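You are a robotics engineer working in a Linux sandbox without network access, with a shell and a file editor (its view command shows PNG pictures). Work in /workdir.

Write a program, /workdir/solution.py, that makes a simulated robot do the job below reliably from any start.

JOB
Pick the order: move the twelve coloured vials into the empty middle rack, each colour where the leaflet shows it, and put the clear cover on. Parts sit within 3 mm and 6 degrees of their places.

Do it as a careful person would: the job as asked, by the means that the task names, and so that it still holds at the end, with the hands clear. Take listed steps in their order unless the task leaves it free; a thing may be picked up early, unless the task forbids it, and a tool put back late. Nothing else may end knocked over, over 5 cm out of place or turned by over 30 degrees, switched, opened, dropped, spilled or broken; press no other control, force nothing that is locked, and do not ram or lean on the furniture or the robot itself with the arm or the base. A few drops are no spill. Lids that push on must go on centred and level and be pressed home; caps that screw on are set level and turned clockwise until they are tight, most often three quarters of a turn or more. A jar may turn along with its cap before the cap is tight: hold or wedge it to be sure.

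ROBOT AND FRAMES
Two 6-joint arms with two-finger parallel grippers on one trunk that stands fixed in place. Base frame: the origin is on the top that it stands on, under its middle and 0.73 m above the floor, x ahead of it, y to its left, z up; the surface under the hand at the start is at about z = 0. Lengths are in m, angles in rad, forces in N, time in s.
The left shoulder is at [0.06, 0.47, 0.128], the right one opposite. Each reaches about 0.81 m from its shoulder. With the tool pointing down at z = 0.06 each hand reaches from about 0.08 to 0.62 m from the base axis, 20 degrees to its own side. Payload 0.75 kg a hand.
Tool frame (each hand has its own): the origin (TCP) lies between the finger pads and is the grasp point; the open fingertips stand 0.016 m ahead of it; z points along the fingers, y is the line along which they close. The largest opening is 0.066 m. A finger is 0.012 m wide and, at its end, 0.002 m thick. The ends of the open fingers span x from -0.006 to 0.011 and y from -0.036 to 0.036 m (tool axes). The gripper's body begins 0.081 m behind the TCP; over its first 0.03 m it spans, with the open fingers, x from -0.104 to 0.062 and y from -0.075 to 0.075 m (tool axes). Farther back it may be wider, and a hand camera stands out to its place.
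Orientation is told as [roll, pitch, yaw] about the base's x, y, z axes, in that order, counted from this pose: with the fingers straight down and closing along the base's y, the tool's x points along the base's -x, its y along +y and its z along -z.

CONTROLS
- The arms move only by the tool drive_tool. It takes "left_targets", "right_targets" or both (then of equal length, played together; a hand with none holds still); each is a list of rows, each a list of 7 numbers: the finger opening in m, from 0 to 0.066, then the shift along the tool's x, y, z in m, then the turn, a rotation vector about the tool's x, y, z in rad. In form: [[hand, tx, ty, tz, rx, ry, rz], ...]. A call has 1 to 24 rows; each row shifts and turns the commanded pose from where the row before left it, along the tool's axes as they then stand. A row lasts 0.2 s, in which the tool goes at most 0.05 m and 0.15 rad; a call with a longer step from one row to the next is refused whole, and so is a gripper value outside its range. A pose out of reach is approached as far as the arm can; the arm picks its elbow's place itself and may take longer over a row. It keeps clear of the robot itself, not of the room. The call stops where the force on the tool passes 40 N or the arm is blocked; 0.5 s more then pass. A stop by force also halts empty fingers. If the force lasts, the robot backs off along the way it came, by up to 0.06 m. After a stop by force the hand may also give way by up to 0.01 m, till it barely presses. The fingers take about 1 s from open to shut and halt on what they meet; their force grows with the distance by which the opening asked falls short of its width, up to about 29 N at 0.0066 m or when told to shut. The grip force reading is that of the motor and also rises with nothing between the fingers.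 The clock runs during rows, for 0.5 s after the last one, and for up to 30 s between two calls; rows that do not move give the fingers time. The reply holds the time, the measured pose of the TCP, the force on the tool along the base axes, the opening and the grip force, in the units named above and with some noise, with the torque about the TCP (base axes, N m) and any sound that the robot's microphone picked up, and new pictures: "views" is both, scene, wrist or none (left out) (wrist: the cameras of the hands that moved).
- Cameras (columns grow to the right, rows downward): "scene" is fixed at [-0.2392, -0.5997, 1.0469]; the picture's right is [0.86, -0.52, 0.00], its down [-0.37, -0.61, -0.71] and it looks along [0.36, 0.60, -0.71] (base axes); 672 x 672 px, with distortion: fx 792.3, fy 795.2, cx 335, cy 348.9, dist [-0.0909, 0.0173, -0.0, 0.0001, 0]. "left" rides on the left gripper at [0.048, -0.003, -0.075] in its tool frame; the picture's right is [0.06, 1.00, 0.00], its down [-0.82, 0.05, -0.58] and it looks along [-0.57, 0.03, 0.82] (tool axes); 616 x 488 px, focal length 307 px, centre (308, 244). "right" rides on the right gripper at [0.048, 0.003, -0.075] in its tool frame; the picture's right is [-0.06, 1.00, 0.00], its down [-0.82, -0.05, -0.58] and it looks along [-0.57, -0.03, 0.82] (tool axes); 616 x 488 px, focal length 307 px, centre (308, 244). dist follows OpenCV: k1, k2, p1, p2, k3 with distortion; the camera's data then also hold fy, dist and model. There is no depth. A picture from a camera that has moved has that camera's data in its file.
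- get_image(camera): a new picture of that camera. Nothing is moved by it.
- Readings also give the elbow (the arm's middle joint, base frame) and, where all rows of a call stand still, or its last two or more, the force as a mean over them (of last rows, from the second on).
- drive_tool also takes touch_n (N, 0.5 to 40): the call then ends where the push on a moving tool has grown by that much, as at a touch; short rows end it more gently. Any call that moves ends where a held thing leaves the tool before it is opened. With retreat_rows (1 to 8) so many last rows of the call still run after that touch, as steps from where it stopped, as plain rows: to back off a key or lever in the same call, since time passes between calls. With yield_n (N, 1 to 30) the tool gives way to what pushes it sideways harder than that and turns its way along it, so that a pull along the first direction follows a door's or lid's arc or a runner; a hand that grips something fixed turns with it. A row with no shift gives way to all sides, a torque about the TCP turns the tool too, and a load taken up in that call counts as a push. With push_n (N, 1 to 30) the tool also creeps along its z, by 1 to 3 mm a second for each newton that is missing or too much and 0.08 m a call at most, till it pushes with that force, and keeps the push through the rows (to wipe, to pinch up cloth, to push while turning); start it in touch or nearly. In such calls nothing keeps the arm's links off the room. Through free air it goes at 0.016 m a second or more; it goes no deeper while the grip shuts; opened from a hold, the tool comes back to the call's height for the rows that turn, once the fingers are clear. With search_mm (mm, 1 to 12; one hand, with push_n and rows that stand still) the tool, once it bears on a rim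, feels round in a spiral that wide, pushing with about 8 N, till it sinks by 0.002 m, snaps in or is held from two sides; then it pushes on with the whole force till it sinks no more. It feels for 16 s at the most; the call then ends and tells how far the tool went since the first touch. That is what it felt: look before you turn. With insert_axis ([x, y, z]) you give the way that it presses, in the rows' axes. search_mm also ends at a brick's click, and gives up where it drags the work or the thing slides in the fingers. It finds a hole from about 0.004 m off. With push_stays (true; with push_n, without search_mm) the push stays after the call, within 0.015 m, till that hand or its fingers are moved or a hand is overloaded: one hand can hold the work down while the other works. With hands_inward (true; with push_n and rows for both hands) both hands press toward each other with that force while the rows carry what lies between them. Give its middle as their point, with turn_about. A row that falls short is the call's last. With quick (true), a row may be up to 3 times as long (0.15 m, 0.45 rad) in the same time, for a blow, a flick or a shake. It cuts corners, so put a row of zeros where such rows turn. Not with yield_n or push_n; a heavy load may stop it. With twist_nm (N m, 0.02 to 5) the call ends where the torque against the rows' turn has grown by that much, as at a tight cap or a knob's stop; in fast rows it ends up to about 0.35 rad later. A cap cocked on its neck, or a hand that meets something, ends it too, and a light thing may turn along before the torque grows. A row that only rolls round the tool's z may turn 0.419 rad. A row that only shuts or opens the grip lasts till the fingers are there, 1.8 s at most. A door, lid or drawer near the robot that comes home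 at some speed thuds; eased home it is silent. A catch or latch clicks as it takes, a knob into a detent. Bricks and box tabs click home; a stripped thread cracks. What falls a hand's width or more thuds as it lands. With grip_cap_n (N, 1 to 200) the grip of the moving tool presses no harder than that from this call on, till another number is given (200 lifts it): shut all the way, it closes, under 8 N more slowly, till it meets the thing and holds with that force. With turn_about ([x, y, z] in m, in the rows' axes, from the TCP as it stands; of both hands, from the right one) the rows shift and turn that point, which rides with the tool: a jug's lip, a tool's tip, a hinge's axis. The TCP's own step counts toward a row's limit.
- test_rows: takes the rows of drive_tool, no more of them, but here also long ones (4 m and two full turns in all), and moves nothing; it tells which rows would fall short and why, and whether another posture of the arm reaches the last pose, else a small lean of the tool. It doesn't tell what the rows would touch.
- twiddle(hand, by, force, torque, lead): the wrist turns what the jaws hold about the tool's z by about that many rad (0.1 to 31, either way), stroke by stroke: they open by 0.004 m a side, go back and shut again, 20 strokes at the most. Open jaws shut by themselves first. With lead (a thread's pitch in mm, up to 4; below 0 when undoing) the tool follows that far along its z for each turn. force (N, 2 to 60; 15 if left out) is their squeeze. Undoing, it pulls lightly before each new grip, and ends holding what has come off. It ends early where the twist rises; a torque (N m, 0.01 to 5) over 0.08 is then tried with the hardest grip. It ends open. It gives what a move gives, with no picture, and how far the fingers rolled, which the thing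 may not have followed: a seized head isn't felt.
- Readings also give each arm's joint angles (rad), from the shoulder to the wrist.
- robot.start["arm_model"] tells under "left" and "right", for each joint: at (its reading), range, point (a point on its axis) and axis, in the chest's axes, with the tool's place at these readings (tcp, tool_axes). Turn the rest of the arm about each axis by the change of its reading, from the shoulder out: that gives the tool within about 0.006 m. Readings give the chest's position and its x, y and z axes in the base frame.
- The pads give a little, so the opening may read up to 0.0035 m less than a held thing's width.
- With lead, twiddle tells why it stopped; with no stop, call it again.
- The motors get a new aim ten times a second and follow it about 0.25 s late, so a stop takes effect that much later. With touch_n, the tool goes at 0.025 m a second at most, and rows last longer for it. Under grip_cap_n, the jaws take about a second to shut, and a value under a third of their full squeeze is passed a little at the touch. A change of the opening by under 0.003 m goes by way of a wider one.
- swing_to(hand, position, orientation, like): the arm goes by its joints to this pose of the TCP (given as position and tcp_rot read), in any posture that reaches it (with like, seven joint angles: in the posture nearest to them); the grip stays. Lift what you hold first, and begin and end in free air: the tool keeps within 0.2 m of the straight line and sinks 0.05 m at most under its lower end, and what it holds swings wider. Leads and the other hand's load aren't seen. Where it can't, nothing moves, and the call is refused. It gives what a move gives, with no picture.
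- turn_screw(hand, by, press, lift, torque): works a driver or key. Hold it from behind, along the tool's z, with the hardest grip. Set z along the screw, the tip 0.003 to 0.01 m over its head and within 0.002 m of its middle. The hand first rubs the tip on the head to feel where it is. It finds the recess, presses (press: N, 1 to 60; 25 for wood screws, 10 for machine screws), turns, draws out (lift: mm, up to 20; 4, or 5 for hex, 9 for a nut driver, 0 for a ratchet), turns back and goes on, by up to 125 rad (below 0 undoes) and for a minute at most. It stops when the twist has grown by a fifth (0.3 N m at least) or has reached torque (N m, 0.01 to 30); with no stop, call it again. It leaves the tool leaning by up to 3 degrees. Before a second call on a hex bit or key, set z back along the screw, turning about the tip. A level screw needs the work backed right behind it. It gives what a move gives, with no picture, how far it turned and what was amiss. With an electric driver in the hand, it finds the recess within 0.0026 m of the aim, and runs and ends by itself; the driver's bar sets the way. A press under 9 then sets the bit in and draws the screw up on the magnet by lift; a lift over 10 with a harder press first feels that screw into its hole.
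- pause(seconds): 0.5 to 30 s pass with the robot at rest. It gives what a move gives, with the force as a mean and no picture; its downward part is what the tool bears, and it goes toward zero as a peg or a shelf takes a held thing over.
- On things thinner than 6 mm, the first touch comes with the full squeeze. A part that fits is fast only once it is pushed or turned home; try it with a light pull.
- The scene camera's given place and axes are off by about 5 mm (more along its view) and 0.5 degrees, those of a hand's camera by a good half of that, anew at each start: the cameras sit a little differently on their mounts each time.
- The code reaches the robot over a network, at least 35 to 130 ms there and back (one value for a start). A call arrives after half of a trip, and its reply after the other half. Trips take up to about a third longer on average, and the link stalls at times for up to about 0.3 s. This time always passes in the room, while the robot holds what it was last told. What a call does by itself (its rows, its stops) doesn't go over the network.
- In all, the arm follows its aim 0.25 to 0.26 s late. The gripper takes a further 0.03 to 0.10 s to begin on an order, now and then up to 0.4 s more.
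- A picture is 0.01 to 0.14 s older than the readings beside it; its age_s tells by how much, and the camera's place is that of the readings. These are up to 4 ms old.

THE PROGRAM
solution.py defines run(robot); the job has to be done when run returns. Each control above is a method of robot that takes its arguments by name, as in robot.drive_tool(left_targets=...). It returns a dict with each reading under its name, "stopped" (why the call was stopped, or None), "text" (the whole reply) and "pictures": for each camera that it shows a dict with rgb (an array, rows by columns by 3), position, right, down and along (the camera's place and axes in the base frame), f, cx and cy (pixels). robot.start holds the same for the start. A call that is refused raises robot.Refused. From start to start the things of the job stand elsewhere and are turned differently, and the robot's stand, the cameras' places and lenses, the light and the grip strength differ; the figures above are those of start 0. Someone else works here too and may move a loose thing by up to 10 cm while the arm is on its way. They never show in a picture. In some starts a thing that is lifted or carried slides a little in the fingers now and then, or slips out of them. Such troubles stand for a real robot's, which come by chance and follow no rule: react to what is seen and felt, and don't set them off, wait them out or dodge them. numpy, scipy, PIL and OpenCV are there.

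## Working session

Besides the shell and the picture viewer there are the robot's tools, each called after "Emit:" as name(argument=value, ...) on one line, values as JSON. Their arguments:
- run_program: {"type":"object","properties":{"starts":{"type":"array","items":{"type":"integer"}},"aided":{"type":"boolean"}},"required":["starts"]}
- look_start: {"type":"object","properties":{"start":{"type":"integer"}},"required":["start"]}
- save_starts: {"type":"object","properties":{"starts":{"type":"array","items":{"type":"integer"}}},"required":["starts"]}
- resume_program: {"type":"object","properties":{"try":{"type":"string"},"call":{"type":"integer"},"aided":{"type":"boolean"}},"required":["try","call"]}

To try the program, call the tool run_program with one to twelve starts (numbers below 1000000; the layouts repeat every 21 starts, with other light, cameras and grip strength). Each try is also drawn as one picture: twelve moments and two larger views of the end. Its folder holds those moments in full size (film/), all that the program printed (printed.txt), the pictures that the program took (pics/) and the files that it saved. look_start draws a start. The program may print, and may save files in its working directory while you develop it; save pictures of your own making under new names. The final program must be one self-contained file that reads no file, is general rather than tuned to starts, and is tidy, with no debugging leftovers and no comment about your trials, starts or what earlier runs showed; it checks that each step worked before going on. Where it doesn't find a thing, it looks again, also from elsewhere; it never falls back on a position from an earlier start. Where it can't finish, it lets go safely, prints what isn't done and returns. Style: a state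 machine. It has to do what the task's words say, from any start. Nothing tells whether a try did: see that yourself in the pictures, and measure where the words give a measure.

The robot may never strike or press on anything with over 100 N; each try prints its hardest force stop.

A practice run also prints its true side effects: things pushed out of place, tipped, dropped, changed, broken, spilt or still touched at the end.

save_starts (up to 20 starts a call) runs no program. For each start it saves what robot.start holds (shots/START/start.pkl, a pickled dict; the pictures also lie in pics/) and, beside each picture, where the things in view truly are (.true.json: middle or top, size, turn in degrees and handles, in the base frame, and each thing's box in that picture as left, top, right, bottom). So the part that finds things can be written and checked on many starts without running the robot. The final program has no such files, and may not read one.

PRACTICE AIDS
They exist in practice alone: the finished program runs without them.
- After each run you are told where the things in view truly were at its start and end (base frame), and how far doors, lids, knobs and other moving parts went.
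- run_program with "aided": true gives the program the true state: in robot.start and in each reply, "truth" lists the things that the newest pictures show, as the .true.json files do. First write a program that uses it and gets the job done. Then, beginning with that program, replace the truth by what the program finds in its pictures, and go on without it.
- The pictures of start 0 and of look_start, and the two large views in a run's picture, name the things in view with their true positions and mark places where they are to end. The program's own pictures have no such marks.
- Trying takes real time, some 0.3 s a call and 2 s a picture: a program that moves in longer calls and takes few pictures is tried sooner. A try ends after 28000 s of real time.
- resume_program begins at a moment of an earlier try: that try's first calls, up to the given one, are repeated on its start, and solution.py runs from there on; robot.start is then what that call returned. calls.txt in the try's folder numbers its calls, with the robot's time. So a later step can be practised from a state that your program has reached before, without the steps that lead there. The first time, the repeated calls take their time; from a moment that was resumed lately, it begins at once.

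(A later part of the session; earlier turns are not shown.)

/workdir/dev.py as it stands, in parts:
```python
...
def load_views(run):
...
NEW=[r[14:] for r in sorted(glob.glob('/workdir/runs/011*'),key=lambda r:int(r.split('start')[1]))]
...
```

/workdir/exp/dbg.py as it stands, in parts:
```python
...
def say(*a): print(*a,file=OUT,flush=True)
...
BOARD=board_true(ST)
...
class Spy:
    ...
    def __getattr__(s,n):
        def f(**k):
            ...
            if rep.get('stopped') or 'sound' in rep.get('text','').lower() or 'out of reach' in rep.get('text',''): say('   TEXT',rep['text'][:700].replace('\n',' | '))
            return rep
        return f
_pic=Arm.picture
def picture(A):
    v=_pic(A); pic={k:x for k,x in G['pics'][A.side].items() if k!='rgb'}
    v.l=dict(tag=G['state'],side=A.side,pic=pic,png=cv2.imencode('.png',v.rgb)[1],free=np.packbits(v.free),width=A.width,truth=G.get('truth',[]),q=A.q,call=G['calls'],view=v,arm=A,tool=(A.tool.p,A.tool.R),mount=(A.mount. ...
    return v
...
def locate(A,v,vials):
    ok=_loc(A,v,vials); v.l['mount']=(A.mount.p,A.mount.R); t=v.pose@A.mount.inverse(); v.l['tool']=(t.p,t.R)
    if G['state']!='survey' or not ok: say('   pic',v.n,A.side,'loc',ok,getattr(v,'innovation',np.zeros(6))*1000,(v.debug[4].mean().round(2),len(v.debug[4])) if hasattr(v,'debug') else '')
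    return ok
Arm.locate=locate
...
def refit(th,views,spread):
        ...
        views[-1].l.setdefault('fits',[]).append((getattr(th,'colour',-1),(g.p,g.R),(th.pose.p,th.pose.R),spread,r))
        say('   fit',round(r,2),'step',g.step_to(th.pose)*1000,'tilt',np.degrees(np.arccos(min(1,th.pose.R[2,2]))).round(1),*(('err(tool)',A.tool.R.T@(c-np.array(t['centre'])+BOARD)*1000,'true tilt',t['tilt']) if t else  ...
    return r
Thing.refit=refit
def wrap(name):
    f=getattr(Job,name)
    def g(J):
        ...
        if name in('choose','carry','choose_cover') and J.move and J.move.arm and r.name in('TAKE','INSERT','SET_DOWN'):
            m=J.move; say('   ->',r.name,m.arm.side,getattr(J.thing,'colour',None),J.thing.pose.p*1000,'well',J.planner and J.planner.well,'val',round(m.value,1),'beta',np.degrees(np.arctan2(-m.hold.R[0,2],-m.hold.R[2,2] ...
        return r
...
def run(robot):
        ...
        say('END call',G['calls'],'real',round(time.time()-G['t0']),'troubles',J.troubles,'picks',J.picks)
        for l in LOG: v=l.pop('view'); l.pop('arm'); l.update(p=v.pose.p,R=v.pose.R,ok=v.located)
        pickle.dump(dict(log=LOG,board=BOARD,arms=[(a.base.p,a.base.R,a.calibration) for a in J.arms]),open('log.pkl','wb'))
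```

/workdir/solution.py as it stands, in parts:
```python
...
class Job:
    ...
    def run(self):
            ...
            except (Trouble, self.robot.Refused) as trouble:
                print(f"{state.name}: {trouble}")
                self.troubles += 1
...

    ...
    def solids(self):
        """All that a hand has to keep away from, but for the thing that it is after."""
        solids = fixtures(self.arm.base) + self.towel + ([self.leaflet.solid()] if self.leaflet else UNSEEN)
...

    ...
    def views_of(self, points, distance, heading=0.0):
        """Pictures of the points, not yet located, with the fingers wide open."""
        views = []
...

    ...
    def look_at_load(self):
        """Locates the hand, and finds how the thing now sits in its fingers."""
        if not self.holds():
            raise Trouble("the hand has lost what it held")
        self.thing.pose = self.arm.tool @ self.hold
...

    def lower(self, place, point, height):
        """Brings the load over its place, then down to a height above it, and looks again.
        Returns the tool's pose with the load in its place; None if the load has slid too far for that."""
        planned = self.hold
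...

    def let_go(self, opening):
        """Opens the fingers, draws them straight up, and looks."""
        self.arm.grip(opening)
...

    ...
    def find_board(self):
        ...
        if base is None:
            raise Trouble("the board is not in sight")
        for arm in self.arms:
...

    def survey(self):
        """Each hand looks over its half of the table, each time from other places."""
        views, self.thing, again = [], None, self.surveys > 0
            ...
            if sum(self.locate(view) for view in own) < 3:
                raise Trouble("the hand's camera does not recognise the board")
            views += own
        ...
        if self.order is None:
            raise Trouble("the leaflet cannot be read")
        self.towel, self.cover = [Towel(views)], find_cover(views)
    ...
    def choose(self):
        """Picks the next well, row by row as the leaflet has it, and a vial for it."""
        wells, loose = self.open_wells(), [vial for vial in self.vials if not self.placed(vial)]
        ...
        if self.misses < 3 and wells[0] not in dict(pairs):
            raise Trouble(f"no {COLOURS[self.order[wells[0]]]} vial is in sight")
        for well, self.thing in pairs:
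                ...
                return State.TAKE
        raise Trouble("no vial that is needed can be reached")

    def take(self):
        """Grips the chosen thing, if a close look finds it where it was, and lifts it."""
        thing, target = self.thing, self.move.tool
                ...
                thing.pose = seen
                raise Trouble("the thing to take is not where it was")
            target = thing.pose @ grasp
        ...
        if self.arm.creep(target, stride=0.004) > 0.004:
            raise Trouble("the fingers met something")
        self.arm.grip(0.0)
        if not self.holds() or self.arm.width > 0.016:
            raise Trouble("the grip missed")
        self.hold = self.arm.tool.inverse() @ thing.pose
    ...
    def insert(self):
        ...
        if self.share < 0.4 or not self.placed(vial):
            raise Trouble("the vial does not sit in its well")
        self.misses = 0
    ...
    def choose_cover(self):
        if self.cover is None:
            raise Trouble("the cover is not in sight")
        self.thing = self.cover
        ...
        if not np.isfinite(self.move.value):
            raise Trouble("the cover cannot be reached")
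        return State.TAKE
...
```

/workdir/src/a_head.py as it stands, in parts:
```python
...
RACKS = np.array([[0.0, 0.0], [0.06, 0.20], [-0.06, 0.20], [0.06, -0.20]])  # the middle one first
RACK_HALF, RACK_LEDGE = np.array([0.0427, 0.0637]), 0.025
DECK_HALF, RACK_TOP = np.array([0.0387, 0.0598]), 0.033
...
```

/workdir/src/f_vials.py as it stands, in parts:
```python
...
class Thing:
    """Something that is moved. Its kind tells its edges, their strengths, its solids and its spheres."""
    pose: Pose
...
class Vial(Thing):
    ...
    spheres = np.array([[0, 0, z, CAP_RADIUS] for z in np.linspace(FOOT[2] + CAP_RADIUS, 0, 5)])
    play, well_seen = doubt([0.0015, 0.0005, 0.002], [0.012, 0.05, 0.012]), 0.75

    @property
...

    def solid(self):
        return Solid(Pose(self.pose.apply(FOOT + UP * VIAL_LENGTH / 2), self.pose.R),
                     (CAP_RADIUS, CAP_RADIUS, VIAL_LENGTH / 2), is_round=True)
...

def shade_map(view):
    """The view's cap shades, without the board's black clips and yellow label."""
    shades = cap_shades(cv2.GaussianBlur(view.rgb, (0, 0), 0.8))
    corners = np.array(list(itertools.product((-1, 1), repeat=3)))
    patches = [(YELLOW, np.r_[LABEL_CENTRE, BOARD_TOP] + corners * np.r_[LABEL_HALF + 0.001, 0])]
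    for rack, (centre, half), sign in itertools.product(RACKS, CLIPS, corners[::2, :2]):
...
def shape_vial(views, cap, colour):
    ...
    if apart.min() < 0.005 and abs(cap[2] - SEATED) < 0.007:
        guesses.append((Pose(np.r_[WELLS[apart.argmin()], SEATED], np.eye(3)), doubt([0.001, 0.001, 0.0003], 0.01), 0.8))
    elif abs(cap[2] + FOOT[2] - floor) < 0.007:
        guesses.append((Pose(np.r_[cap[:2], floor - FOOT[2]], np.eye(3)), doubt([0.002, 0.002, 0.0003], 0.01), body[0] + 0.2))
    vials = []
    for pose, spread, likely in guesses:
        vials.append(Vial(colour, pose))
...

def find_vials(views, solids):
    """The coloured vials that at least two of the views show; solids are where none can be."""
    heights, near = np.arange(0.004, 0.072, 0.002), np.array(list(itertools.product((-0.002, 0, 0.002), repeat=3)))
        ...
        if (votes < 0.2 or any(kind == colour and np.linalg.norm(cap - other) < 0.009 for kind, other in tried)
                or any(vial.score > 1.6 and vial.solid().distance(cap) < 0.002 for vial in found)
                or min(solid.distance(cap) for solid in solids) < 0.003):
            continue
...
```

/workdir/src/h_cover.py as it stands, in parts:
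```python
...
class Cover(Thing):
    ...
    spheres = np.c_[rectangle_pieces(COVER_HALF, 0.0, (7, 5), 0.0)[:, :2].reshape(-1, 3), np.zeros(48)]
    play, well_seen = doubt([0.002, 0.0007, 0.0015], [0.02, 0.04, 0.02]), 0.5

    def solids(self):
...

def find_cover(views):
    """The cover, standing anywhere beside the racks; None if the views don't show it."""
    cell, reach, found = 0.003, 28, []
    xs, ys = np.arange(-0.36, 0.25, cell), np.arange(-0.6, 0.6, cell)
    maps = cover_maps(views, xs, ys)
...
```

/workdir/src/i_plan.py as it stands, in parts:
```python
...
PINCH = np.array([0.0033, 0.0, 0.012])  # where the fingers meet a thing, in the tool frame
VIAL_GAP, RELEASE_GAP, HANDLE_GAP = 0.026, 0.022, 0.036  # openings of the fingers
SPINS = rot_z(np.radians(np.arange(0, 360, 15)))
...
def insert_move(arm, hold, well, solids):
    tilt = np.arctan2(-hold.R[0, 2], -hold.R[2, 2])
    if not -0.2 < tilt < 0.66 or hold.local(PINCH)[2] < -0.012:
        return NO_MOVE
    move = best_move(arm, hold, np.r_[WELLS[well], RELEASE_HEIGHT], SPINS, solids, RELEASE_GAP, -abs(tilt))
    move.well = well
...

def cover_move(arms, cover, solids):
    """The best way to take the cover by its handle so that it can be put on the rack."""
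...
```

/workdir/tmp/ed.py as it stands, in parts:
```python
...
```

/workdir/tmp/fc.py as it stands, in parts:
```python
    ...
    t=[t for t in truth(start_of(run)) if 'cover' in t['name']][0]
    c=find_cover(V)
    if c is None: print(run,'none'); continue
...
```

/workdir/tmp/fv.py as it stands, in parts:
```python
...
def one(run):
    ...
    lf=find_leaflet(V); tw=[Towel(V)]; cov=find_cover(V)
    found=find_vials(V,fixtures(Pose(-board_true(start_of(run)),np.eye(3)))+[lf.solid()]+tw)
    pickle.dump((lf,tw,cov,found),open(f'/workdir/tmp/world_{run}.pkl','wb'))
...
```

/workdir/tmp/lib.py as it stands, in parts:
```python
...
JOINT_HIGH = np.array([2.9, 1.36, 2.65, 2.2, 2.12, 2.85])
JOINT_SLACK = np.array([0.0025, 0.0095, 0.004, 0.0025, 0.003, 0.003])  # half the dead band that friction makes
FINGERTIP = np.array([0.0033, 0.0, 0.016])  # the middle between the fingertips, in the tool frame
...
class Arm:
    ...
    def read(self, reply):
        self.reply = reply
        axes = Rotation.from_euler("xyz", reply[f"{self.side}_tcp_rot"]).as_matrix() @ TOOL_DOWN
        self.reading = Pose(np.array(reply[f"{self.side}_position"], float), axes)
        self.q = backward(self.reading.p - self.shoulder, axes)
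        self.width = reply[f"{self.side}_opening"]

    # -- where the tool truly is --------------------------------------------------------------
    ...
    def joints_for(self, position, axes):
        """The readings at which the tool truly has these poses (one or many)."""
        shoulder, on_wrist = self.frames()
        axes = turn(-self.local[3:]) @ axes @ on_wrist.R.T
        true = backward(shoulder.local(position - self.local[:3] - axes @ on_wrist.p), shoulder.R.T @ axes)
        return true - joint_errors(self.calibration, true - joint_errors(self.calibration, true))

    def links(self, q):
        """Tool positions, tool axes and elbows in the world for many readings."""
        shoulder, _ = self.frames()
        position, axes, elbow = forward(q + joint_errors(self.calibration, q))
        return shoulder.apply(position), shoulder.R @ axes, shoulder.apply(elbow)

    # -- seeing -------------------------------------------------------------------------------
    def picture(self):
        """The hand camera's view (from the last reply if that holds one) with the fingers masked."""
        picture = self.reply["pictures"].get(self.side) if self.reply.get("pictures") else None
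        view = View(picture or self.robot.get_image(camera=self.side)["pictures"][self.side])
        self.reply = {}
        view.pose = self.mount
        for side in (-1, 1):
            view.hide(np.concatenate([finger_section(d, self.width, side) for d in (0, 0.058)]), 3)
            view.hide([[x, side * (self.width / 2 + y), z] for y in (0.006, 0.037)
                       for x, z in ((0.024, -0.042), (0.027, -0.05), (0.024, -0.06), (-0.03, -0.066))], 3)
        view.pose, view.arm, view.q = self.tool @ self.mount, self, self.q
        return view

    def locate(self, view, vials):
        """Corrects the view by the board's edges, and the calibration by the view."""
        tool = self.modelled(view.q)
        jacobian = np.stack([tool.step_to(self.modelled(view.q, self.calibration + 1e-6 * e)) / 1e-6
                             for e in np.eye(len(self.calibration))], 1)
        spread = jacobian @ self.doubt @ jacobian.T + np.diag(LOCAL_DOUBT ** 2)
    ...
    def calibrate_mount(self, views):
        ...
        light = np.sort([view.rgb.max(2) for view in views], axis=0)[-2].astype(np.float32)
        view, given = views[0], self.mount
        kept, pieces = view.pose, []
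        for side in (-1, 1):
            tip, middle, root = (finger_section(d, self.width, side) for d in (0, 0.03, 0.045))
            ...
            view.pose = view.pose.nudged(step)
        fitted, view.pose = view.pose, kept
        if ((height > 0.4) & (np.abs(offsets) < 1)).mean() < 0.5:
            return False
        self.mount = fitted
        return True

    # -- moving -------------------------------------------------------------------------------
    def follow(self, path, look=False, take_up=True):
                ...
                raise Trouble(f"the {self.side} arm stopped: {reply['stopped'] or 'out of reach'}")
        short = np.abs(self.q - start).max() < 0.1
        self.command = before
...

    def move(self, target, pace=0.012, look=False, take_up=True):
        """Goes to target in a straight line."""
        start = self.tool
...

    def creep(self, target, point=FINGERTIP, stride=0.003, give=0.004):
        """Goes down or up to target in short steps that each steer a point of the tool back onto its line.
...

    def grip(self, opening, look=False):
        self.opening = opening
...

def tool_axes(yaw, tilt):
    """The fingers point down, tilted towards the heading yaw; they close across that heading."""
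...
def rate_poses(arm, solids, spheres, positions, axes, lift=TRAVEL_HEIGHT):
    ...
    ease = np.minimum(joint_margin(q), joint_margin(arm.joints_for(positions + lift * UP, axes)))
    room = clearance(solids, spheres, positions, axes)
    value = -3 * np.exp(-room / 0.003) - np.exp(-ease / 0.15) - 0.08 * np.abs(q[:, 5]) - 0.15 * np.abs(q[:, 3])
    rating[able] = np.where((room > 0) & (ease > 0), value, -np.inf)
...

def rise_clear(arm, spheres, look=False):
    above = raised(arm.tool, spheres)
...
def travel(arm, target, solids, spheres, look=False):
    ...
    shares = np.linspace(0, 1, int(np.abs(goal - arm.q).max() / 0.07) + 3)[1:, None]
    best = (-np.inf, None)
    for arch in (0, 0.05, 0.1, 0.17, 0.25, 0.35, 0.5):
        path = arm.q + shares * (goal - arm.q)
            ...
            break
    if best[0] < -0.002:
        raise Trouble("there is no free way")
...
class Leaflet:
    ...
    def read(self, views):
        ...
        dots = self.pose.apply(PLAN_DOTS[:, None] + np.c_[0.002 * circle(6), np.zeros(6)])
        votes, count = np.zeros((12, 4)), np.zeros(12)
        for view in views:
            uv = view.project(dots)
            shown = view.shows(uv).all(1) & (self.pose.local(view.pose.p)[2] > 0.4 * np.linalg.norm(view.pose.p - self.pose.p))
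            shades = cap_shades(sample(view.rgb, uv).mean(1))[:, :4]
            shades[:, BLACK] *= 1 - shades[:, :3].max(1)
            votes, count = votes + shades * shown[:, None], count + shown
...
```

View /workdir/tmp/o.png

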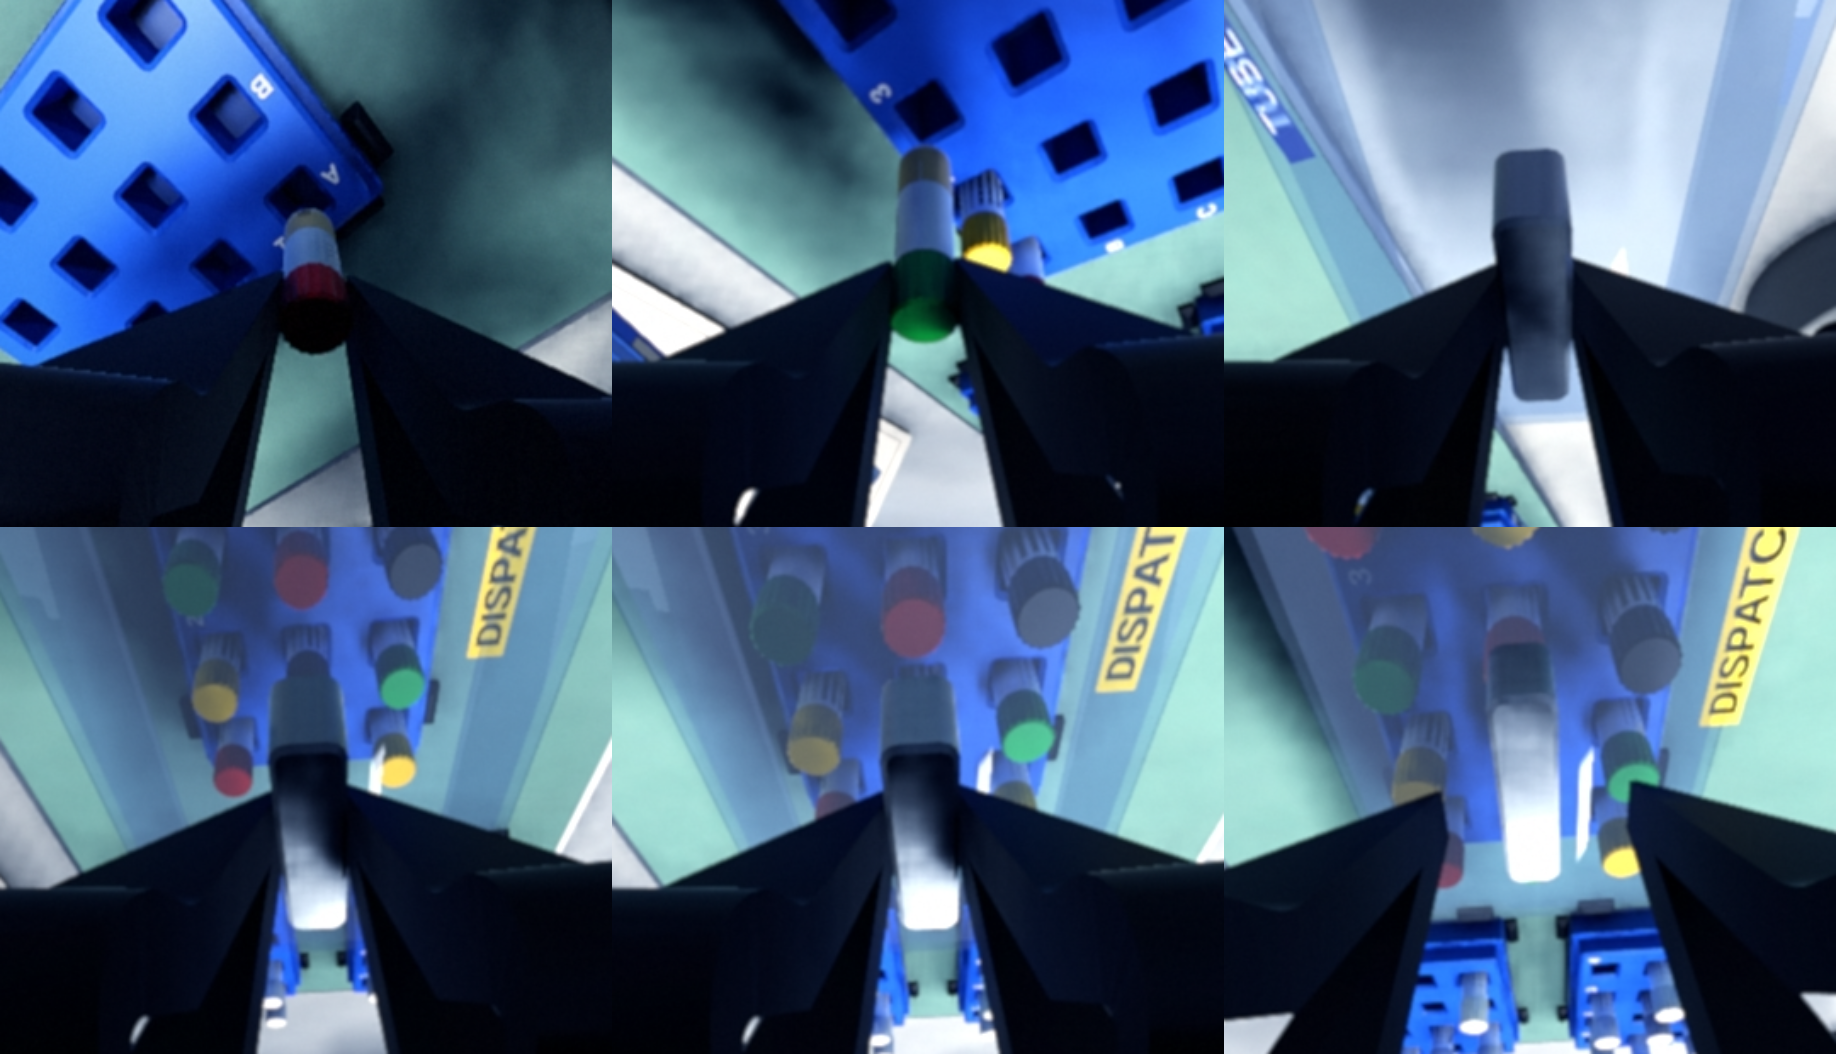

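```bash
cd /workdir && cp -r src tmp/src_v2 && python3 - <<'E'
import sys; sys.path.insert(0,'tmp')
from ed import *
f='src/c_arm.py'
sub(f,("[0.0025, 0.0095, 0.004, 0.0025, 0.003, 0.003])  # half the dead band that friction makes",
 "[0.0025, 0.014, 0.006, 0.0025, 0.0035, 0.003])  # half the dead band that friction makes\nDRAG = {-1: 5.5, 1: 8.5}  # the most force (N) that friction feigns on the way down and up"),
 ('''        self.width = reply[f"{self.side}_opening"]
''','''        self.width, self.force = reply[f"{self.side}_opening"], reply[f"{self.side}_wrist_force"]
'''),
 (between(f,"    def picture(self):","        tool = self.modelled(view.q)"),'''    def picture(self):
        """The hand camera's view, from the last reply if that holds one."""
        picture = self.pictures.pop(self.side, None)
        view = View(picture or self.robot.get_image(camera=self.side)["pictures"][self.side])
        view.q, view.width = self.q, self.width
        return view

    def mask_fingers(self, view):
        view.pose = self.mount
        for side in (-1, 1):
            view.hide(np.concatenate([finger_section(d, view.width, side) for d in (0, 0.078)]), 3)
            view.hide([[x, side * (view.width / 2 + y), z] for y in (0.006, 0.037)
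                       for x, z in ((0.024, -0.042), (0.027, -0.05), (0.024, -0.06), (-0.03, -0.066))], 3)

    def locate(self, view, vials):
        """Corrects the view by the board's edges, and the calibration by the view."""
        self.mask_fingers(view)
'''),
 ("        self.reply = reply\n","        self.pictures = dict(reply.get(\"pictures\") or {})\n"),
 ('''        view, given = views[0], self.mount
        kept, pieces = view.pose, []
''','''        view, given, pieces = views[0], self.mount, []
'''),
 ('''        fitted, view.pose = view.pose, kept
        if ((height > 0.4) & (np.abs(offsets) < 1)).mean() < 0.5:
            return False
        self.mount = fitted
        return True
''','''        if ((height > 0.4) & (np.abs(offsets) < 1)).mean() > 0.5:
            self.mount = view.pose
'''),
 (between(f,"        short = np.abs(self.q - start).max()","\n    def move"),'''        if np.abs(path - start).max() < 0.1:
            slack = slack + path[-1] - self.q
            moved = self.q - start
            slack = np.where(np.abs(moved) > 0.004, (slack + np.sign(moved) * JOINT_SLACK) / 2, slack)
        self.command, self.slack = before, slack
'''),
 (between(f,"    def creep(","    def grip("),'''    def creep(self, target, point=FINGERTIP, stride=0.003):
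        """Goes down or up to target in short steps that each steer a point of the tool back onto its line.
        Stops where it feels more than friction. Returns how far it stayed short."""
        def rest():
            return target.apply(point)[2] - self.tool.apply(point)[2]

        way, strain = 1 if rest() > 0 else -1, 0.0
        for count in range(int(abs(rest()) / stride) + 9):
            if way * rest() < 0.0007 or strain > 4:
                break
            step = way * min(abs(rest()), stride / 2 if strain else stride)
            self.move(target.shifted((step - rest()) * UP), take_up=count == 0 and way > 0)
            excess = -way * self.force[2] - DRAG[way]
            strain = strain + excess if excess > 0 else 0.0
        return max(way * rest(), 0.0)

'''))
f='src/e_room.py'
sub(f,('''def tool_axes(''','''def arm_clearance(arm, solids, spheres, q):
    """For many joint readings, how much room the hand's spheres have, and the forearm beside tall things."""
    positions, axes, elbows = arm.links(q)
    forearm = elbows + np.linspace(0, 1, 7)[:, None, None] * (positions - axes[..., 2] * HAND - elbows)
    rooms = [solid.distance(forearm).min(0) - 0.04 - solid.margin for solid in solids if solid.top > 0.15]
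    return np.min(rooms + [clearance(solids, spheres, positions, axes)], axis=0)


def tool_axes('''),
 ('''    room = clearance(solids, spheres, positions, axes)
    value''','''    room = arm_clearance(arm, solids, spheres, q)
    value'''),
 ('''    return shoulder.apply(position), shoulder.R @ axes''' if False else "def rise_clear","def rise_clear"),
 (between(f,"    best = (-np.inf, None)\n    for arch","    if best[0] < -0.002"),'''    bulge, best = np.sin(np.pi * shares) ** 0.7, (-np.inf, None)
    for swing, arch in itertools.product((0, 0.2, 0.45), (0, 0.05, 0.1, 0.17, 0.25, 0.35, 0.5)):
        path = arm.q + shares * (goal - arm.q) - bulge * [swing * np.sign(arm.q[0] + goal[0]), arch, 0, 0, 0, 0]
        room = arm_clearance(arm, solids, spheres, path)
        if room.min() > best[0] + 0.0005:
            best = (room.min(), path)
        if room.min() > min(0.009, room[-1] - 0.002):
            break
'''))
sub('src/c_arm.py',('''        shoulder, _ = self.frames()
        position, axes, elbow = forward(q + joint_errors(self.calibration, q))
        return shoulder.apply(position), shoulder.R @ axes, shoulder.apply(elbow)
''','''        shoulder, on_wrist = self.frames()
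        position, axes, elbow = forward(q + joint_errors(self.calibration, q))
        return (shoulder.apply(position + axes @ on_wrist.p) + self.local[:3],
                turn(self.local[3:]) @ shoulder.R @ axes @ on_wrist.R, shoulder.apply(elbow))
'''))
f='src/g_leaflet.py'
sub(f,('''        votes, count = np.zeros((12, 4)), np.zeros(12)
''','''        around = self.pose.apply(PLAN_DOTS[:, None] + np.c_[0.012 * circle(8), np.zeros(8)])
        votes, count = np.zeros((12, 4)), np.zeros(12)
'''),
('''            shades = cap_shades(sample(view.rgb, uv).mean(1))[:, :4]
''','''            shown &= (blueness(sample(view.rgb, view.project(around))) > 0.2).mean(1) > 0.6
            shades = cap_shades(sample(view.rgb, uv).mean(1))[:, :4]
'''))
E
cat > tmp/t1.py <<'E'
import sys; sys.path.insert(0,'/workdir')
from dev import *
import lib
for run in NEW+['012_start8','012_start5']:
    V=[v for v in load_views(run) if v.tag=='survey'][:22]
    lf=find_leaflet(V); r=lf.read(V); o=[]
    for h in (0.022,0.023,0.024,0.025,0.026):
        lib.RACK_LEDGE=h; n=0
        for v in V[::2]:
            p=v.pose; locate_camera(v,doubt(0.001,0.004)); m,k,off,w,a=v.debug; v.pose=p
            led=np.abs(m[:,2]-h)<1e-4; n+=(w*np.exp(-off**2/0.5))[k==0].sum()
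        o.append(round(n))
    print(run,r,np.sort(lf.debug,1)[:,-1].min().round(2),np.sort(lf.debug,1)[:,-2].max().round(2),o)
E
python3 tmp/t1.py
```

```text
011_start1 [0 1 2 0 2 3 0 1 1 2 3 3] 0.88 0.12 [432, 456, 462, 455, 446]
011_start3 [0 1 2 0 2 3 0 1 1 2 3 3] 0.82 0.18 [432, 456, 467, 457, 436]
011_start5 [0 1 2 0 2 3 0 1 1 2 3 3] 0.86 0.14 [376, 397, 409, 416, 401]
011_start6 [0 1 2 0 2 3 0 1 1 2 3 3] 0.82 0.18 [404, 429, 437, 428, 417]
011_start8 [0 1 2 0 2 3 0 1 1 2 3 3] 0.83 0.17 [426, 434, 446, 451, 438]
011_start9 [0 1 2 0 2 3 0 1 1 2 3 3] 0.9 0.1 [385, 411, 417, 414, 401]
011_start12 [0 1 2 0 2 3 0 1 1 2 3 3] 0.9 0.1 [413, 439, 450, 448, 430]
011_start13 [0 1 2 0 2 3 0 1 1 2 3 3] 0.8 0.2 [416, 439, 448, 441, 424]
011_start14 [0 1 2 0 2 3 0 1 1 2 3 3] 0.71 0.29 [401, 423, 436, 435, 422]
011_start18 [0 1 2 0 2 3 0 1 1 2 3 3] 0.8 0.2 [400, 421, 431, 427, 418]
012_start8 [0 1 2 0 2 3 0 1 1 2 3 3] 0.83 0.17 [429, 439, 451, 454, 441]
012_start5 [0 1 2 0 2 3 0 1 1 2 3 3] 0.86 0.14 [380, 403, 412, 415, 400]
```

```bash
cd /workdir && sed -i 's/RACK_HALF, RACK_LEDGE = np.array(\[0.0427, 0.0637\]), 0.025/RACK_HALF, RACK_LEDGE = np.array([0.0427, 0.0637]), 0.024/' src/a_head.py && python3 - <<'E'
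import sys; sys.path.insert(0,'tmp')
from ed import *
sub('src/f_vials.py',("    play, well_seen = doubt([0.0015, 0.0005, 0.002], [0.012, 0.05, 0.012]), 0.75\n",
 "    gap, play = 0.026, doubt([0.001, 0.0005, 0.0015], [0.012, 0.03, 0.012])\n"),
 ('''    """Something that is moved. Its kind tells its edges, their strengths, its solids and its spheres."""''',
  '''    """Something that is moved. Its kind tells its edges and their strengths, the spheres that outline it,
    the gap between the fingers that takes it, and its play in their grip."""'''),
 ('''    def solid(self):
        return Solid(Pose(self.pose.apply(FOOT + UP''','''    def confirmed(self, views):
        """Refits it, and tells whether the views show a vial of its colour there."""
        views = [view for view in views if view.faces(self.pose.p)]
        return (self.refit(views, doubt([0.0007, 0.0007, 0.001], 0.015)) > 0.4
                and cap_votes(views, self.pose.p, self.colour)[0] > 0.1)

    def solid(self):
        return Solid(Pose(self.pose.apply(FOOT + UP'''),
 ("doubt([0.001, 0.001, 0.0003], 0.01), 0.8)","doubt([0.001, 0.001, 0.0003], 0.003), 0.8)"),
 ("doubt([0.002, 0.002, 0.0003], 0.01), body[0]","doubt([0.002, 0.002, 0.0003], 0.003), body[0]"),
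 ("sharp))\n\n\n\ndef shade_map","sharp))\n\n\ndef shade_map"))
sub('src/h_cover.py',("    play, well_seen = doubt([0.002, 0.0007, 0.0015], [0.02, 0.04, 0.02]), 0.5\n",
 '''    gap, play = 0.036, doubt([0.002, 0.0007, 0.0015], [0.02, 0.04, 0.02])

    @property
    def seated(self):
        return (np.hypot(*self.pose.p[:2]) < 0.0022 and abs(self.pose.p[2] - RACK_LEDGE) < 0.002
                and self.pose.R[2, 2] > np.cos(0.04) and abs(self.pose.R[0, 1]) < 0.05)
'''),
 ('''def find_cover(views):
    """The cover, standing anywhere beside the racks; None if the views don't show it."""
    cell, reach, found = 0.003, 28, []
''','''def find_cover(views, hints):
    """The cover, beside the racks or near one of the poses in hints; None if the views don't show it."""
    cell, reach, found = 0.003, 28, [(1.0, pose) for pose in hints]
'''))
f='src/i_plan.py'
s=open(f).read().replace("VIAL_GAP, RELEASE_GAP, HANDLE_GAP = 0.026, 0.022, 0.036  # openings of the fingers","RELEASE_GAP = 0.022  # of the fingers, as they let go between other vials").replace("VIAL_GAP","Vial.gap").replace("HANDLE_GAP","Cover.gap"); open(f,'w').write(s)
sub(f,(between(f,"def cover_move(",None),'''def seat_move(arm, hold, solids):
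    return best_move(arm, hold, RACK_LEDGE * UP, rot_z(np.array([0, np.pi])), solids, Cover.gap)


def cover_move(arms, cover, solids):
    """The best way to take the cover by its handle so that it can be put on the rack."""
    moves = []
    for arm, tilt in itertools.product(arms, (0, 10, 20, 30, 40, -10, -20, -30)):
        hold = hold_at(HANDLE_GRIP, tilt) @ Pose(np.zeros(3), rot_z(np.pi / 2))
        pick = best_move(arm, hold, cover.pose.p, cover.pose.R @ rot_z(np.array([0, np.pi])), solids, Cover.gap, -abs(tilt) / 60)
        pick.value += seat_move(arm, hold, solids).value
        moves.append(pick)
    return best_of(moves)
'''),
('''    if not -0.2 < tilt < 0.66 or hold.local(PINCH)[2] < -0.012:
        return NO_MOVE
''','''    way_in = np.r_[WELLS[well], RACK_TOP + 0.012] + np.arange(5)[:, None] * 0.01 * UP
    if not -0.2 < tilt < 0.66 or hold.local(PINCH)[2] < -0.012 or min(solid.distance(way_in).min() for solid in solids) < 0.008:
        return NO_MOVE
'''))
E
cat > src/j_job.py <<'E'


# ----------------------------------------------------------------------------------------------
# The job, as a state machine
# ----------------------------------------------------------------------------------------------
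STATIONS = ((-0.03, 0.08), (-0.11, 0.14), (-0.2, 0.07), (-0.2, 0.22), (-0.17, 0.35), (-0.11, 0.27),
            (-0.03, 0.33), (0.03, 0.2), (0.11, 0.33), (0.13, 0.2), (0.09, 0.07))  # x and |y| of what is looked at
FAR_STATIONS = ((-0.28, 0.15), (-0.1, 0.48), (0.05, 0.48), (0.2, 0.45), (0.22, 0.3))
RACK_STATIONS = np.array([[0.0, -0.05, 0.05], [0.03, 0.0, 0.05], [0.0, 0.05, 0.05], [-0.03, 0.0, 0.05]])
# Kept clear of until the first survey has shown what is there: the leaflet's side, and all that lies about.
UNSEEN = [Solid(Pose(np.array([0.273, 0.0, 0.105]), rot_y(np.radians(30))), (0.05, 0.4, 0.15)),
          upright((0, 0), (0.25, 0.65), 0.068)]
MOST_TROUBLES, MOST_PICKS, MOST_TRIES = 20, 60, 8


class State(Enum):
    FIND_BOARD = auto()
    SURVEY = auto()
    CHOOSE = auto()
    TAKE = auto()
    CARRY = auto()
    INSERT = auto()
    SET_DOWN = auto()
    CHECK_RACK = auto()
    CHOOSE_COVER = auto()
    PUT_COVER = auto()
    CHECK_COVER = auto()
    RECOVER = auto()
    FINISH = auto()
    DONE = auto()


class Job:
    def __init__(self, robot):
        self.robot, self.random = robot, np.random.default_rng(0)
        self.arms = [Arm(robot, "right"), Arm(robot, "left")]
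        self.arm = self.arms[1]  # the arm at work; the other one is parked
        self.leaflet = self.order = self.cover = None
        self.vials, self.towel, self.stocked = [], [], set(range(12, len(WELLS)))
        self.thing = self.origin = self.move = self.hold = self.planner = None  # what is being moved, and how
        self.surveys = self.troubles = self.picks = self.tries = 0
        self.misses = 0  # surveys since a vial last went in
        self.filled = self.covered = False

    def run(self):
        state = State.FIND_BOARD
        while state is not State.DONE:
            try:
                state = getattr(self, state.name.lower())()
            except (Trouble, self.robot.Refused) as trouble:
                print(f"{state.name}: {trouble}")
                self.troubles += 1
                state = (State.RECOVER if self.troubles < MOST_TROUBLES else
                         State.FINISH if self.troubles < MOST_TROUBLES + 3 else State.DONE)
        if not self.filled:
            print("Not done: wells", ", ".join(f"{'ABC'[well // 4]}{well % 4 + 1}" for well in self.open_wells()) or "unchecked")
        print("The order is picked and covered." if self.covered else "Not done: the cover is not on.")

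    # -- what is known ------------------------------------------------------------------------
    def solids(self):
        """All that a hand has to keep away from, but for the thing that it is after."""
        solids = fixtures(self.arm.base) + self.towel + ([self.leaflet.solid()] if self.leaflet else UNSEEN)
        solids += [upright(WELLS[well], (CAP_RADIUS,) * 2, SEATED + CAP_LENGTH / 2, is_round=True) for well in self.stocked]
        solids += [vial.solid() for vial in self.vials if vial is not self.thing]
        return solids + (self.cover.solids() if self.cover and self.cover is not self.thing else [])

    def spheres(self):
        hand = hand_spheres(max(self.arm.opening, self.arm.width))
        if self.hold is None:
            return hand
        return np.concatenate([hand, np.c_[self.hold.apply(self.thing.spheres[:, :3]), self.thing.spheres[:, 3]]])

    def placed(self, vial):
        return vial.well is not None and vial.well < 12 and self.order[vial.well] == vial.colour

    def open_wells(self):
        filled = {vial.well for vial in self.vials if self.placed(vial)}
        return [well for well in range(12) if well not in filled]

    def holds(self):
        return self.arm.opening == 0 and self.arm.width > 0.006

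    def locate(self, view):
        standing = [vial.pose.apply(UP * CAP_LENGTH / 2) for vial in self.vials if vial.axis[2] > 0.9]
        return self.arm.locate(view, standing)

    def look(self):
        view = self.arm.picture()
        self.locate(view)
        return view

    def look_at_load(self):
        """Locates the hand, and finds how the thing now sits in its fingers."""
        if not self.holds():
            raise Trouble("the hand has lost what it held")
        self.thing.pose = self.arm.tool @ self.hold
        view = self.look()
        tool, fits = self.arm.tool, []
        for pitch, loose in ((0, 1), (0, 4), (0.3, 4), (-0.3, 4), (0.6, 4), (-0.6, 4), (1.0, 4), (-1.0, 4)):
            self.thing.pose = tool @ Pose(PINCH - rot_y(pitch) @ PINCH, rot_y(pitch)) @ self.hold
            share = self.thing.refit([view], turned(loose ** 2 * self.thing.play, tool.R))
            fits.append((share - 0.1 * (loose > 1), self.thing.pose))
            if fits[-1][0] > 0.62:
                break
        share, pose = max(fits, key=lambda fit: fit[0])
        if share > 0.3:
            self.hold = tool.inverse() @ pose
        self.thing.pose = tool @ self.hold

    # -- moves that several states share ------------------------------------------------------
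    def go(self, target, look=False):
        travel(self.arm, target, self.solids(), self.spheres(), look)

    def rise(self, look=False):
        rise_clear(self.arm, self.spheres(), look)

    def park(self):
        base = self.arm.base
        self.go(Pose(base.apply([0.25, self.arm.shoulder[1], 0.22]), base.R @ TOOL_DOWN))

    def use(self, arm):
        if arm is not self.arm:
            self.park()
            self.arm = arm

    def views_of(self, points, distance, heading=0.0):
        """Pictures of the points, not yet located, with the fingers wide open."""
        self.thing, views = None, []
        self.rise()
        self.arm.opening = WIDE_OPEN
        for point in points:
            pose = viewpoint(self.arm, point, distance, self.solids(), self.spheres(), heading)
            if pose is not None:
                self.go(pose, look=True)
                views.append(self.arm.picture())
        return views

    def rack_views(self):
        views = self.views_of(RACK_STATIONS, 0.22)
        for view in views:
            self.locate(view)
        return views

    def lower(self, place, height):
        """Brings the load over its place, then down to a height above it, and looks again.
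        Returns the tool's pose with the load in its place; None if the load has slid too far for that."""
        planned = self.hold
        self.go(place @ self.hold.inverse(), look=True)
        for low in (False, True):
            if low:
                self.arm.move((place @ self.hold.inverse()).shifted(height * UP), look=True)
            self.look_at_load()
            if np.linalg.norm(planned.step_to(self.hold) / np.repeat([0.007, 0.2], 3)) > 1:
                self.rise(look=True)
                return None
        return place @ self.hold.inverse()

    def let_go(self, opening):
        """Opens the fingers, draws them straight up, and looks."""
        self.arm.grip(opening)
        self.hold = None
        self.arm.creep(self.arm.tool.shifted(0.012 * UP), stride=0.004)
        self.arm.move(raised(self.arm.tool.shifted(0.025 * UP), self.spheres()), look=True)
        return self.look()

    # -- the states ---------------------------------------------------------------------------
    def find_board(self):
        pictures = self.robot.start["pictures"]
        if self.troubles:
            for arm in self.arms:
                arm.start_from(Pose(np.zeros(3), np.eye(3)))
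                arm.move(Pose(np.array([0.25, arm.shoulder[1] * self.random.uniform(0.4, 1), 0.25]), tool_axes(0.0, 0.3)), 0.03)
            pictures = {camera: self.robot.get_image(camera=camera)["pictures"][camera] for camera in pictures}
        base = find_board([View(pictures["scene"])]) or find_board([View(picture) for picture in pictures.values()])
        if base is None:
            raise Trouble("the board is not in sight")
        for arm in self.arms:
            arm.start_from(base)
        return State.SURVEY

    def survey(self):
        """Each hand looks over its half of the table, each time from other places."""
        views, again = [], self.surveys > 0
        for arm in (self.arms[::-1] if again and self.arm is self.arms[1] else self.arms):
            self.use(arm)
            stations = np.array(STATIONS + FAR_STATIONS * (self.misses > 1)) * (1, np.sign(arm.shoulder[1]))
            stations += again * self.random.uniform(-0.025, 0.025, stations.shape)
            own = self.views_of(np.c_[stations, np.full(len(stations), 0.02)], 0.27, self.random.uniform(-0.5, 0.5) * again)
            if not again:
                arm.calibrate_mount(own)
            if sum(self.locate(view) for view in own) < 3:
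                raise Trouble("the hand's camera does not recognise the board")
            views += own
        self.surveys, self.misses = self.surveys + 1, self.misses + 1
        self.leaflet = find_leaflet(views) or self.leaflet
        if self.order is None and self.leaflet:
            self.order = self.leaflet.read(views)
        if self.order is None:
            raise Trouble("the leaflet cannot be read")
        self.towel, self.cover = [Towel(views)], find_cover(views, [self.cover.pose] if self.cover else [])
        if self.filled:
            return State.CHOOSE_COVER
        found = [vial for vial in self.vials if self.placed(vial) and vial.confirmed(views) and self.placed(vial)]
        found = find_vials(views, fixtures(self.arm.base) + [self.leaflet.solid()] + self.towel, found)
        self.vials = [vial for colour in range(len(COLOURS))
                      for vial in [vial for vial in found if vial.colour == colour][:sum(self.order == colour)]]
        self.stocked -= {vial.well for vial in self.vials}
        return State.CHOOSE

    def choose(self):
        """Picks the next well, row by row as the leaflet has it, and a vial for it."""
        wells, loose = self.open_wells(), [vial for vial in self.vials if not self.placed(vial)]
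        if not wells:
            return State.CHECK_RACK
        if self.picks >= MOST_PICKS:
            return State.FINISH
        shoulders = np.array([arm.frames()[0].p[:2] for arm in self.arms])
        cost = np.zeros((len(wells), len(loose)))
        for (i, well), (j, vial) in itertools.product(enumerate(wells), enumerate(loose)):
            shoulder = shoulders[np.linalg.norm(shoulders - vial.pose.p[:2], axis=1).argmin()]
            cost[i, j] = (((WELLS[well] - shoulder) ** 2).sum() + 10 * (vial.colour != self.order[well])
                          - 0.002 * (12 - well) * (vial is self.thing))
        pairs = [(wells[i], loose[j]) for i, j in zip(*linear_sum_assignment(cost)) if cost[i, j] < 5]
        if self.misses < 3 and wells[0] not in dict(pairs):
            raise Trouble(f"no {COLOURS[self.order[wells[0]]]} vial is in sight")
        for well, self.thing in pairs:
            self.planner = Planner(self.arms, well, self.solids())
            self.move = self.planner.take_move(self.thing)
            if np.isfinite(self.move.value):
                return State.TAKE
        raise Trouble("no vial that is needed can be reached")

    def take(self):
        """Grips the chosen thing, if a close look finds it where it was, and lifts it."""
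        thing, target = self.thing, self.move.tool
        self.use(self.move.arm)
        self.rise()
        self.arm.opening = thing.gap
        grasp, seen = thing.pose.inverse() @ target, thing.pose
        self.go(target, look=True)
        for height in (None, 0.025):
            if height is not None:
                if self.arm.tool.p[2] < target.p[2] + height + 0.012:
                    break
                self.arm.move(target.shifted(height * UP), look=True)
            view = self.look()
            share = thing.refit([view], doubt([0.002, 0.002, 0.0006 if view.located else 0.002], [0.004, 0.004, 0.03]))
            if share < 0.4 or np.linalg.norm(thing.pose.p - seen.p) > 0.007:
                thing.pose = seen
                raise Trouble("the thing to take is not where it was")
            target = thing.pose @ grasp
        self.picks, self.tries, self.origin = self.picks + 1, 0, thing.pose
        self.arm.move(target.shifted(0.018 * UP))
        if self.arm.creep(target, stride=0.004) > 0.004:
            raise Trouble("the fingers met something")
        self.arm.grip(0.0)
        if not self.holds() or self.arm.width > 0.016:
            raise Trouble("the grip missed")
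        self.hold = self.arm.tool.inverse() @ thing.pose
        self.hold = self.hold.shifted([0, -self.hold.apply(thing.pose.local(target.apply(PINCH)))[1], 0])
        if within(thing.pose.p, RACKS, RACK_HALF) and self.arm.creep(self.arm.tool.shifted(0.024 * UP), stride=0.004) > 0.004:
            self.let_go(thing.gap)
            raise Trouble("the thing sticks in the rack")
        self.rise(look=True)
        return State.CARRY

    def carry(self):
        """Sees how the load is held, and decides where it goes: back where it was if nothing else works."""
        self.look_at_load()
        self.tries += 1
        if self.thing is self.cover:
            self.move, state = seat_move(self.arm, self.hold, self.solids()), State.PUT_COVER
        else:
            self.move = self.planner.leave_move(self.arm, self.hold, insert=self.tries < MOST_TRIES - 2)
            state = State.SET_DOWN if self.move.well is None else State.INSERT
        if self.tries < MOST_TRIES and np.isfinite(self.move.value):
            return state
        self.move = Move(0.0, self.arm, self.origin @ self.hold.inverse(), self.hold)
        return State.SET_DOWN

    def insert(self):
        vial = self.thing
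        target = self.lower(self.move.tool @ self.hold, 0.032)
        if target is None:
            return State.CARRY
        aside = unit(target.R[:, 0] * (1, 1, 0)) * 0.0015 * (self.tries > 2) * (-1) ** self.tries
        if self.arm.creep(target.shifted(aside), self.hold.apply(FOOT)) > 0.011:
            self.arm.creep(self.arm.tool.shifted(0.012 * UP), self.hold.apply(FOOT), stride=0.004)
            self.rise(look=True)
            return State.CARRY
        vial.pose = Pose(np.r_[WELLS[self.move.well], SEATED], np.eye(3))
        if not (vial.confirmed([self.let_go(RELEASE_GAP)]) and self.placed(vial)):
            raise Trouble("the vial does not sit in its well")
        self.misses = 0
        return State.CHOOSE

    def set_down(self):
        thing, place = self.thing, self.move.tool @ self.hold
        target = self.lower(place, 0.02)
        if target is None:
            return State.CARRY
        self.arm.creep(target.shifted(-0.003 * UP), self.hold.p)
        thing.pose = Pose(np.r_[self.arm.tool.apply(self.hold.p)[:2], place.p[2]], place.R)
        if thing.refit([self.let_go(thing.gap)], doubt([0.003, 0.003, 0.0006], [0.004, 0.004, 0.05])) < 0.4:
            raise Trouble("the thing is not where it was put")
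        return State.CHOOSE_COVER if self.filled else State.CHOOSE

    def check_rack(self):
        views = self.rack_views()
        if not all(vial.confirmed(views) for vial in self.vials) or self.open_wells():
            raise Trouble("the rack does not look like the leaflet")
        self.filled = True
        return State.CHOOSE_COVER

    def choose_cover(self):
        if self.cover is None:
            raise Trouble("the cover is not in sight")
        if self.cover.seated:
            self.covered = True
        if self.covered or self.picks >= MOST_PICKS:
            return State.FINISH
        self.thing = self.cover
        self.move = cover_move(self.arms, self.cover, self.solids())
        if not np.isfinite(self.move.value):
            raise Trouble("the cover cannot be reached")
        return State.TAKE

    def put_cover(self):
        """Lowers the cover over the vials and presses it onto the rack's ledge."""
        place = self.move.tool @ self.hold
        target = self.lower(place, 0.02)
        if target is None:
            return State.CARRY
        if self.arm.creep(target.shifted(-0.008 * UP), self.hold.p) > 0.012:
            self.rise(look=True)
            return State.CARRY
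        self.cover.pose = place
        self.let_go(self.cover.gap)
        return State.CHECK_COVER

    def check_cover(self):
        if self.cover.refit(self.rack_views(), doubt(0.002, 0.03)) < 0.4:
            raise Trouble("the cover is not seen on the rack")
        return State.CHOOSE_COVER

    def recover(self):
        if self.surveys == 0:
            return State.FIND_BOARD
        if self.hold is not None and self.holds():
            self.rise(look=True)
            return State.CARRY
        if self.holds():
            self.arm.grip(min(self.arm.width + 0.012, WIDE_OPEN))
        self.hold = None
        return State.SURVEY

    def finish(self):
        """Sets down what is still held, and takes the hand away."""
        if self.hold is not None and self.holds():
            self.arm.creep(self.arm.tool.shifted(-self.arm.tool.p[2] * UP), stride=0.005)
            self.let_go(self.thing.gap)
        self.thing = self.hold = None
        if self.surveys:
            self.park()
        return State.DONE


def run(robot):
    Job(robot).run()
E
python3 - <<'E'
import sys; sys.path.insert(0,'/workdir/tmp')
from ed import *
sub('src/f_vials.py',('''def find_vials(views, solids):
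    """The coloured vials that at least two of the views show; solids are where none can be."""''','''def find_vials(views, solids, known):
    """The known vials and, best first, those that two or more views show; solids are where none can be."""'''),
 ("                or any(vial.score > 1.6 and vial.solid().distance(cap) < 0.002 for vial in found)\n",
  "                or any(vial.solid().distance(cap) < 0.002 for vial in known + [vial for vial in found if vial.score > 1.6])\n"),
 ("    vials = []\n    for vial in sorted(found","    vials = list(known)\n    for vial in sorted(found"))
f='exp/dbg.py'
sub(f,("    v=_pic(A); pic=","    v=_pic(A); v.arm=A; pic="),("free=np.packbits(v.free),",""),
 ("l.update(p=v.pose.p,","l.update(free=np.packbits(v.free),p=v.pose.p,"),
 (between(f,"    if G['state']!='survey' or not ok: say(","    return ok"),"    if not ok or (G['state']!='survey' and np.abs(v.innovation[:3]).max()>0.0015): say('   pic',v.n,A.side,'loc',ok,getattr(v,'innovation',np.zeros(6))*1000,(float(v.debug[4].mean().round(2)),len(v.debug[4])) if hasattr(v,'debug') else '')\n"),
 (between(f,"        say('   fit',round","    return r\nThing.refit"),"""        G['fits']=G.get('fits',[])+[(r,th.pose,' '.join(map(str,['   fit pic',views[-1].n,round(r,2),'step',g.step_to(th.pose)*1000,'tilt',np.degrees(np.arccos(min(1,th.pose.R[2,2]))).round(1),*(('err(tool)',A.tool.R.T@(c-np.array(t['centre'])+BOARD)*1000,'true tilt',t['tilt']) if t else ())])))]
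        if not G.get('inhand'): say(G['fits'][-1][2])
"""),
 ("def wrap(name):","""_lal=Job.look_at_load
def lal(J):
    G['inhand']=True; G['fits']=[]
    try: _lal(J)
    finally: G['inhand']=False
    f=min(G['fits'],key=lambda f:np.linalg.norm(f[1].step_to(J.thing.pose))); say(f[2].replace('fit','held'),[round(float(x[0]),2) for x in G['fits']] if len(G['fits'])>1 else '')
Job.look_at_load=lal
_cv=cap_votes
def cap_votes(views,points,colour):
    r=_cv(views,points,colour)
    if np.ndim(points)==1: say('   votes',COLOURS[colour],round(float(r[0]),2),len(views))
    return r
def wrap(name):"""),
 ("'hold',m.hold.p*1000,","'hold',m.hold.p*1000,"))
E
cd /workdir; sed -i 's/find_cover(V)/find_cover(V,[])/; s/+\[lf.solid()\]+tw)/+[lf.solid()]+tw,[])/' tmp/fv.py tmp/fc.py; OMP_NUM_THREADS=1 python3 tmp/pl.py "NEW[3:6]" && python3 build.py exp/dbg.py && python3 -m pyflakes solution.py 2>&1 | head
```

```text
011_start6 0.1s l0b0(-0.2) l1b10(-1.6) r2b20(-1.4) r3b0(-0.2) l4b10(-1.9) l5b20(-2.1) l6b10(-1.1) r7b10(-1.0) l8b0(-1.3) l9b0(-0.9) l10b10(-2.5) r11b0(-0.8) COVER right -0.5 10
011_start8 3.6s l0b0(-1.1) l1b10(-1.5) r2[t90]b-90(-7.2)>LAY[-246 -216] r2[t90]b60(-4.3)>STAND[-210  100] l2b0(-0.1) r3b0(-0.2) l4b10(-1.9) l5b20(-2.5) l6b0(-2.1) r7b0(-0.8) l8b0(-1.3) l9b0(-0.9) l10b0(-0.9) r11b10(-1.0) COVER right -0.6 10
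011_start9 0.1s l0b10(-0.5) l1b20(-2.6) r2b0(-0.2) r3b0(-0.1) l4b20(-2.1) r5b20(-1.8) l6b20(-1.9) r7b0(-0.8) l8b20(-1.4) l9b10(-1.1) l10b20(-2.8) r11b0(-0.8) COVER right -0.2 0
1874 lines
python3.13: No module named pyflakes
```

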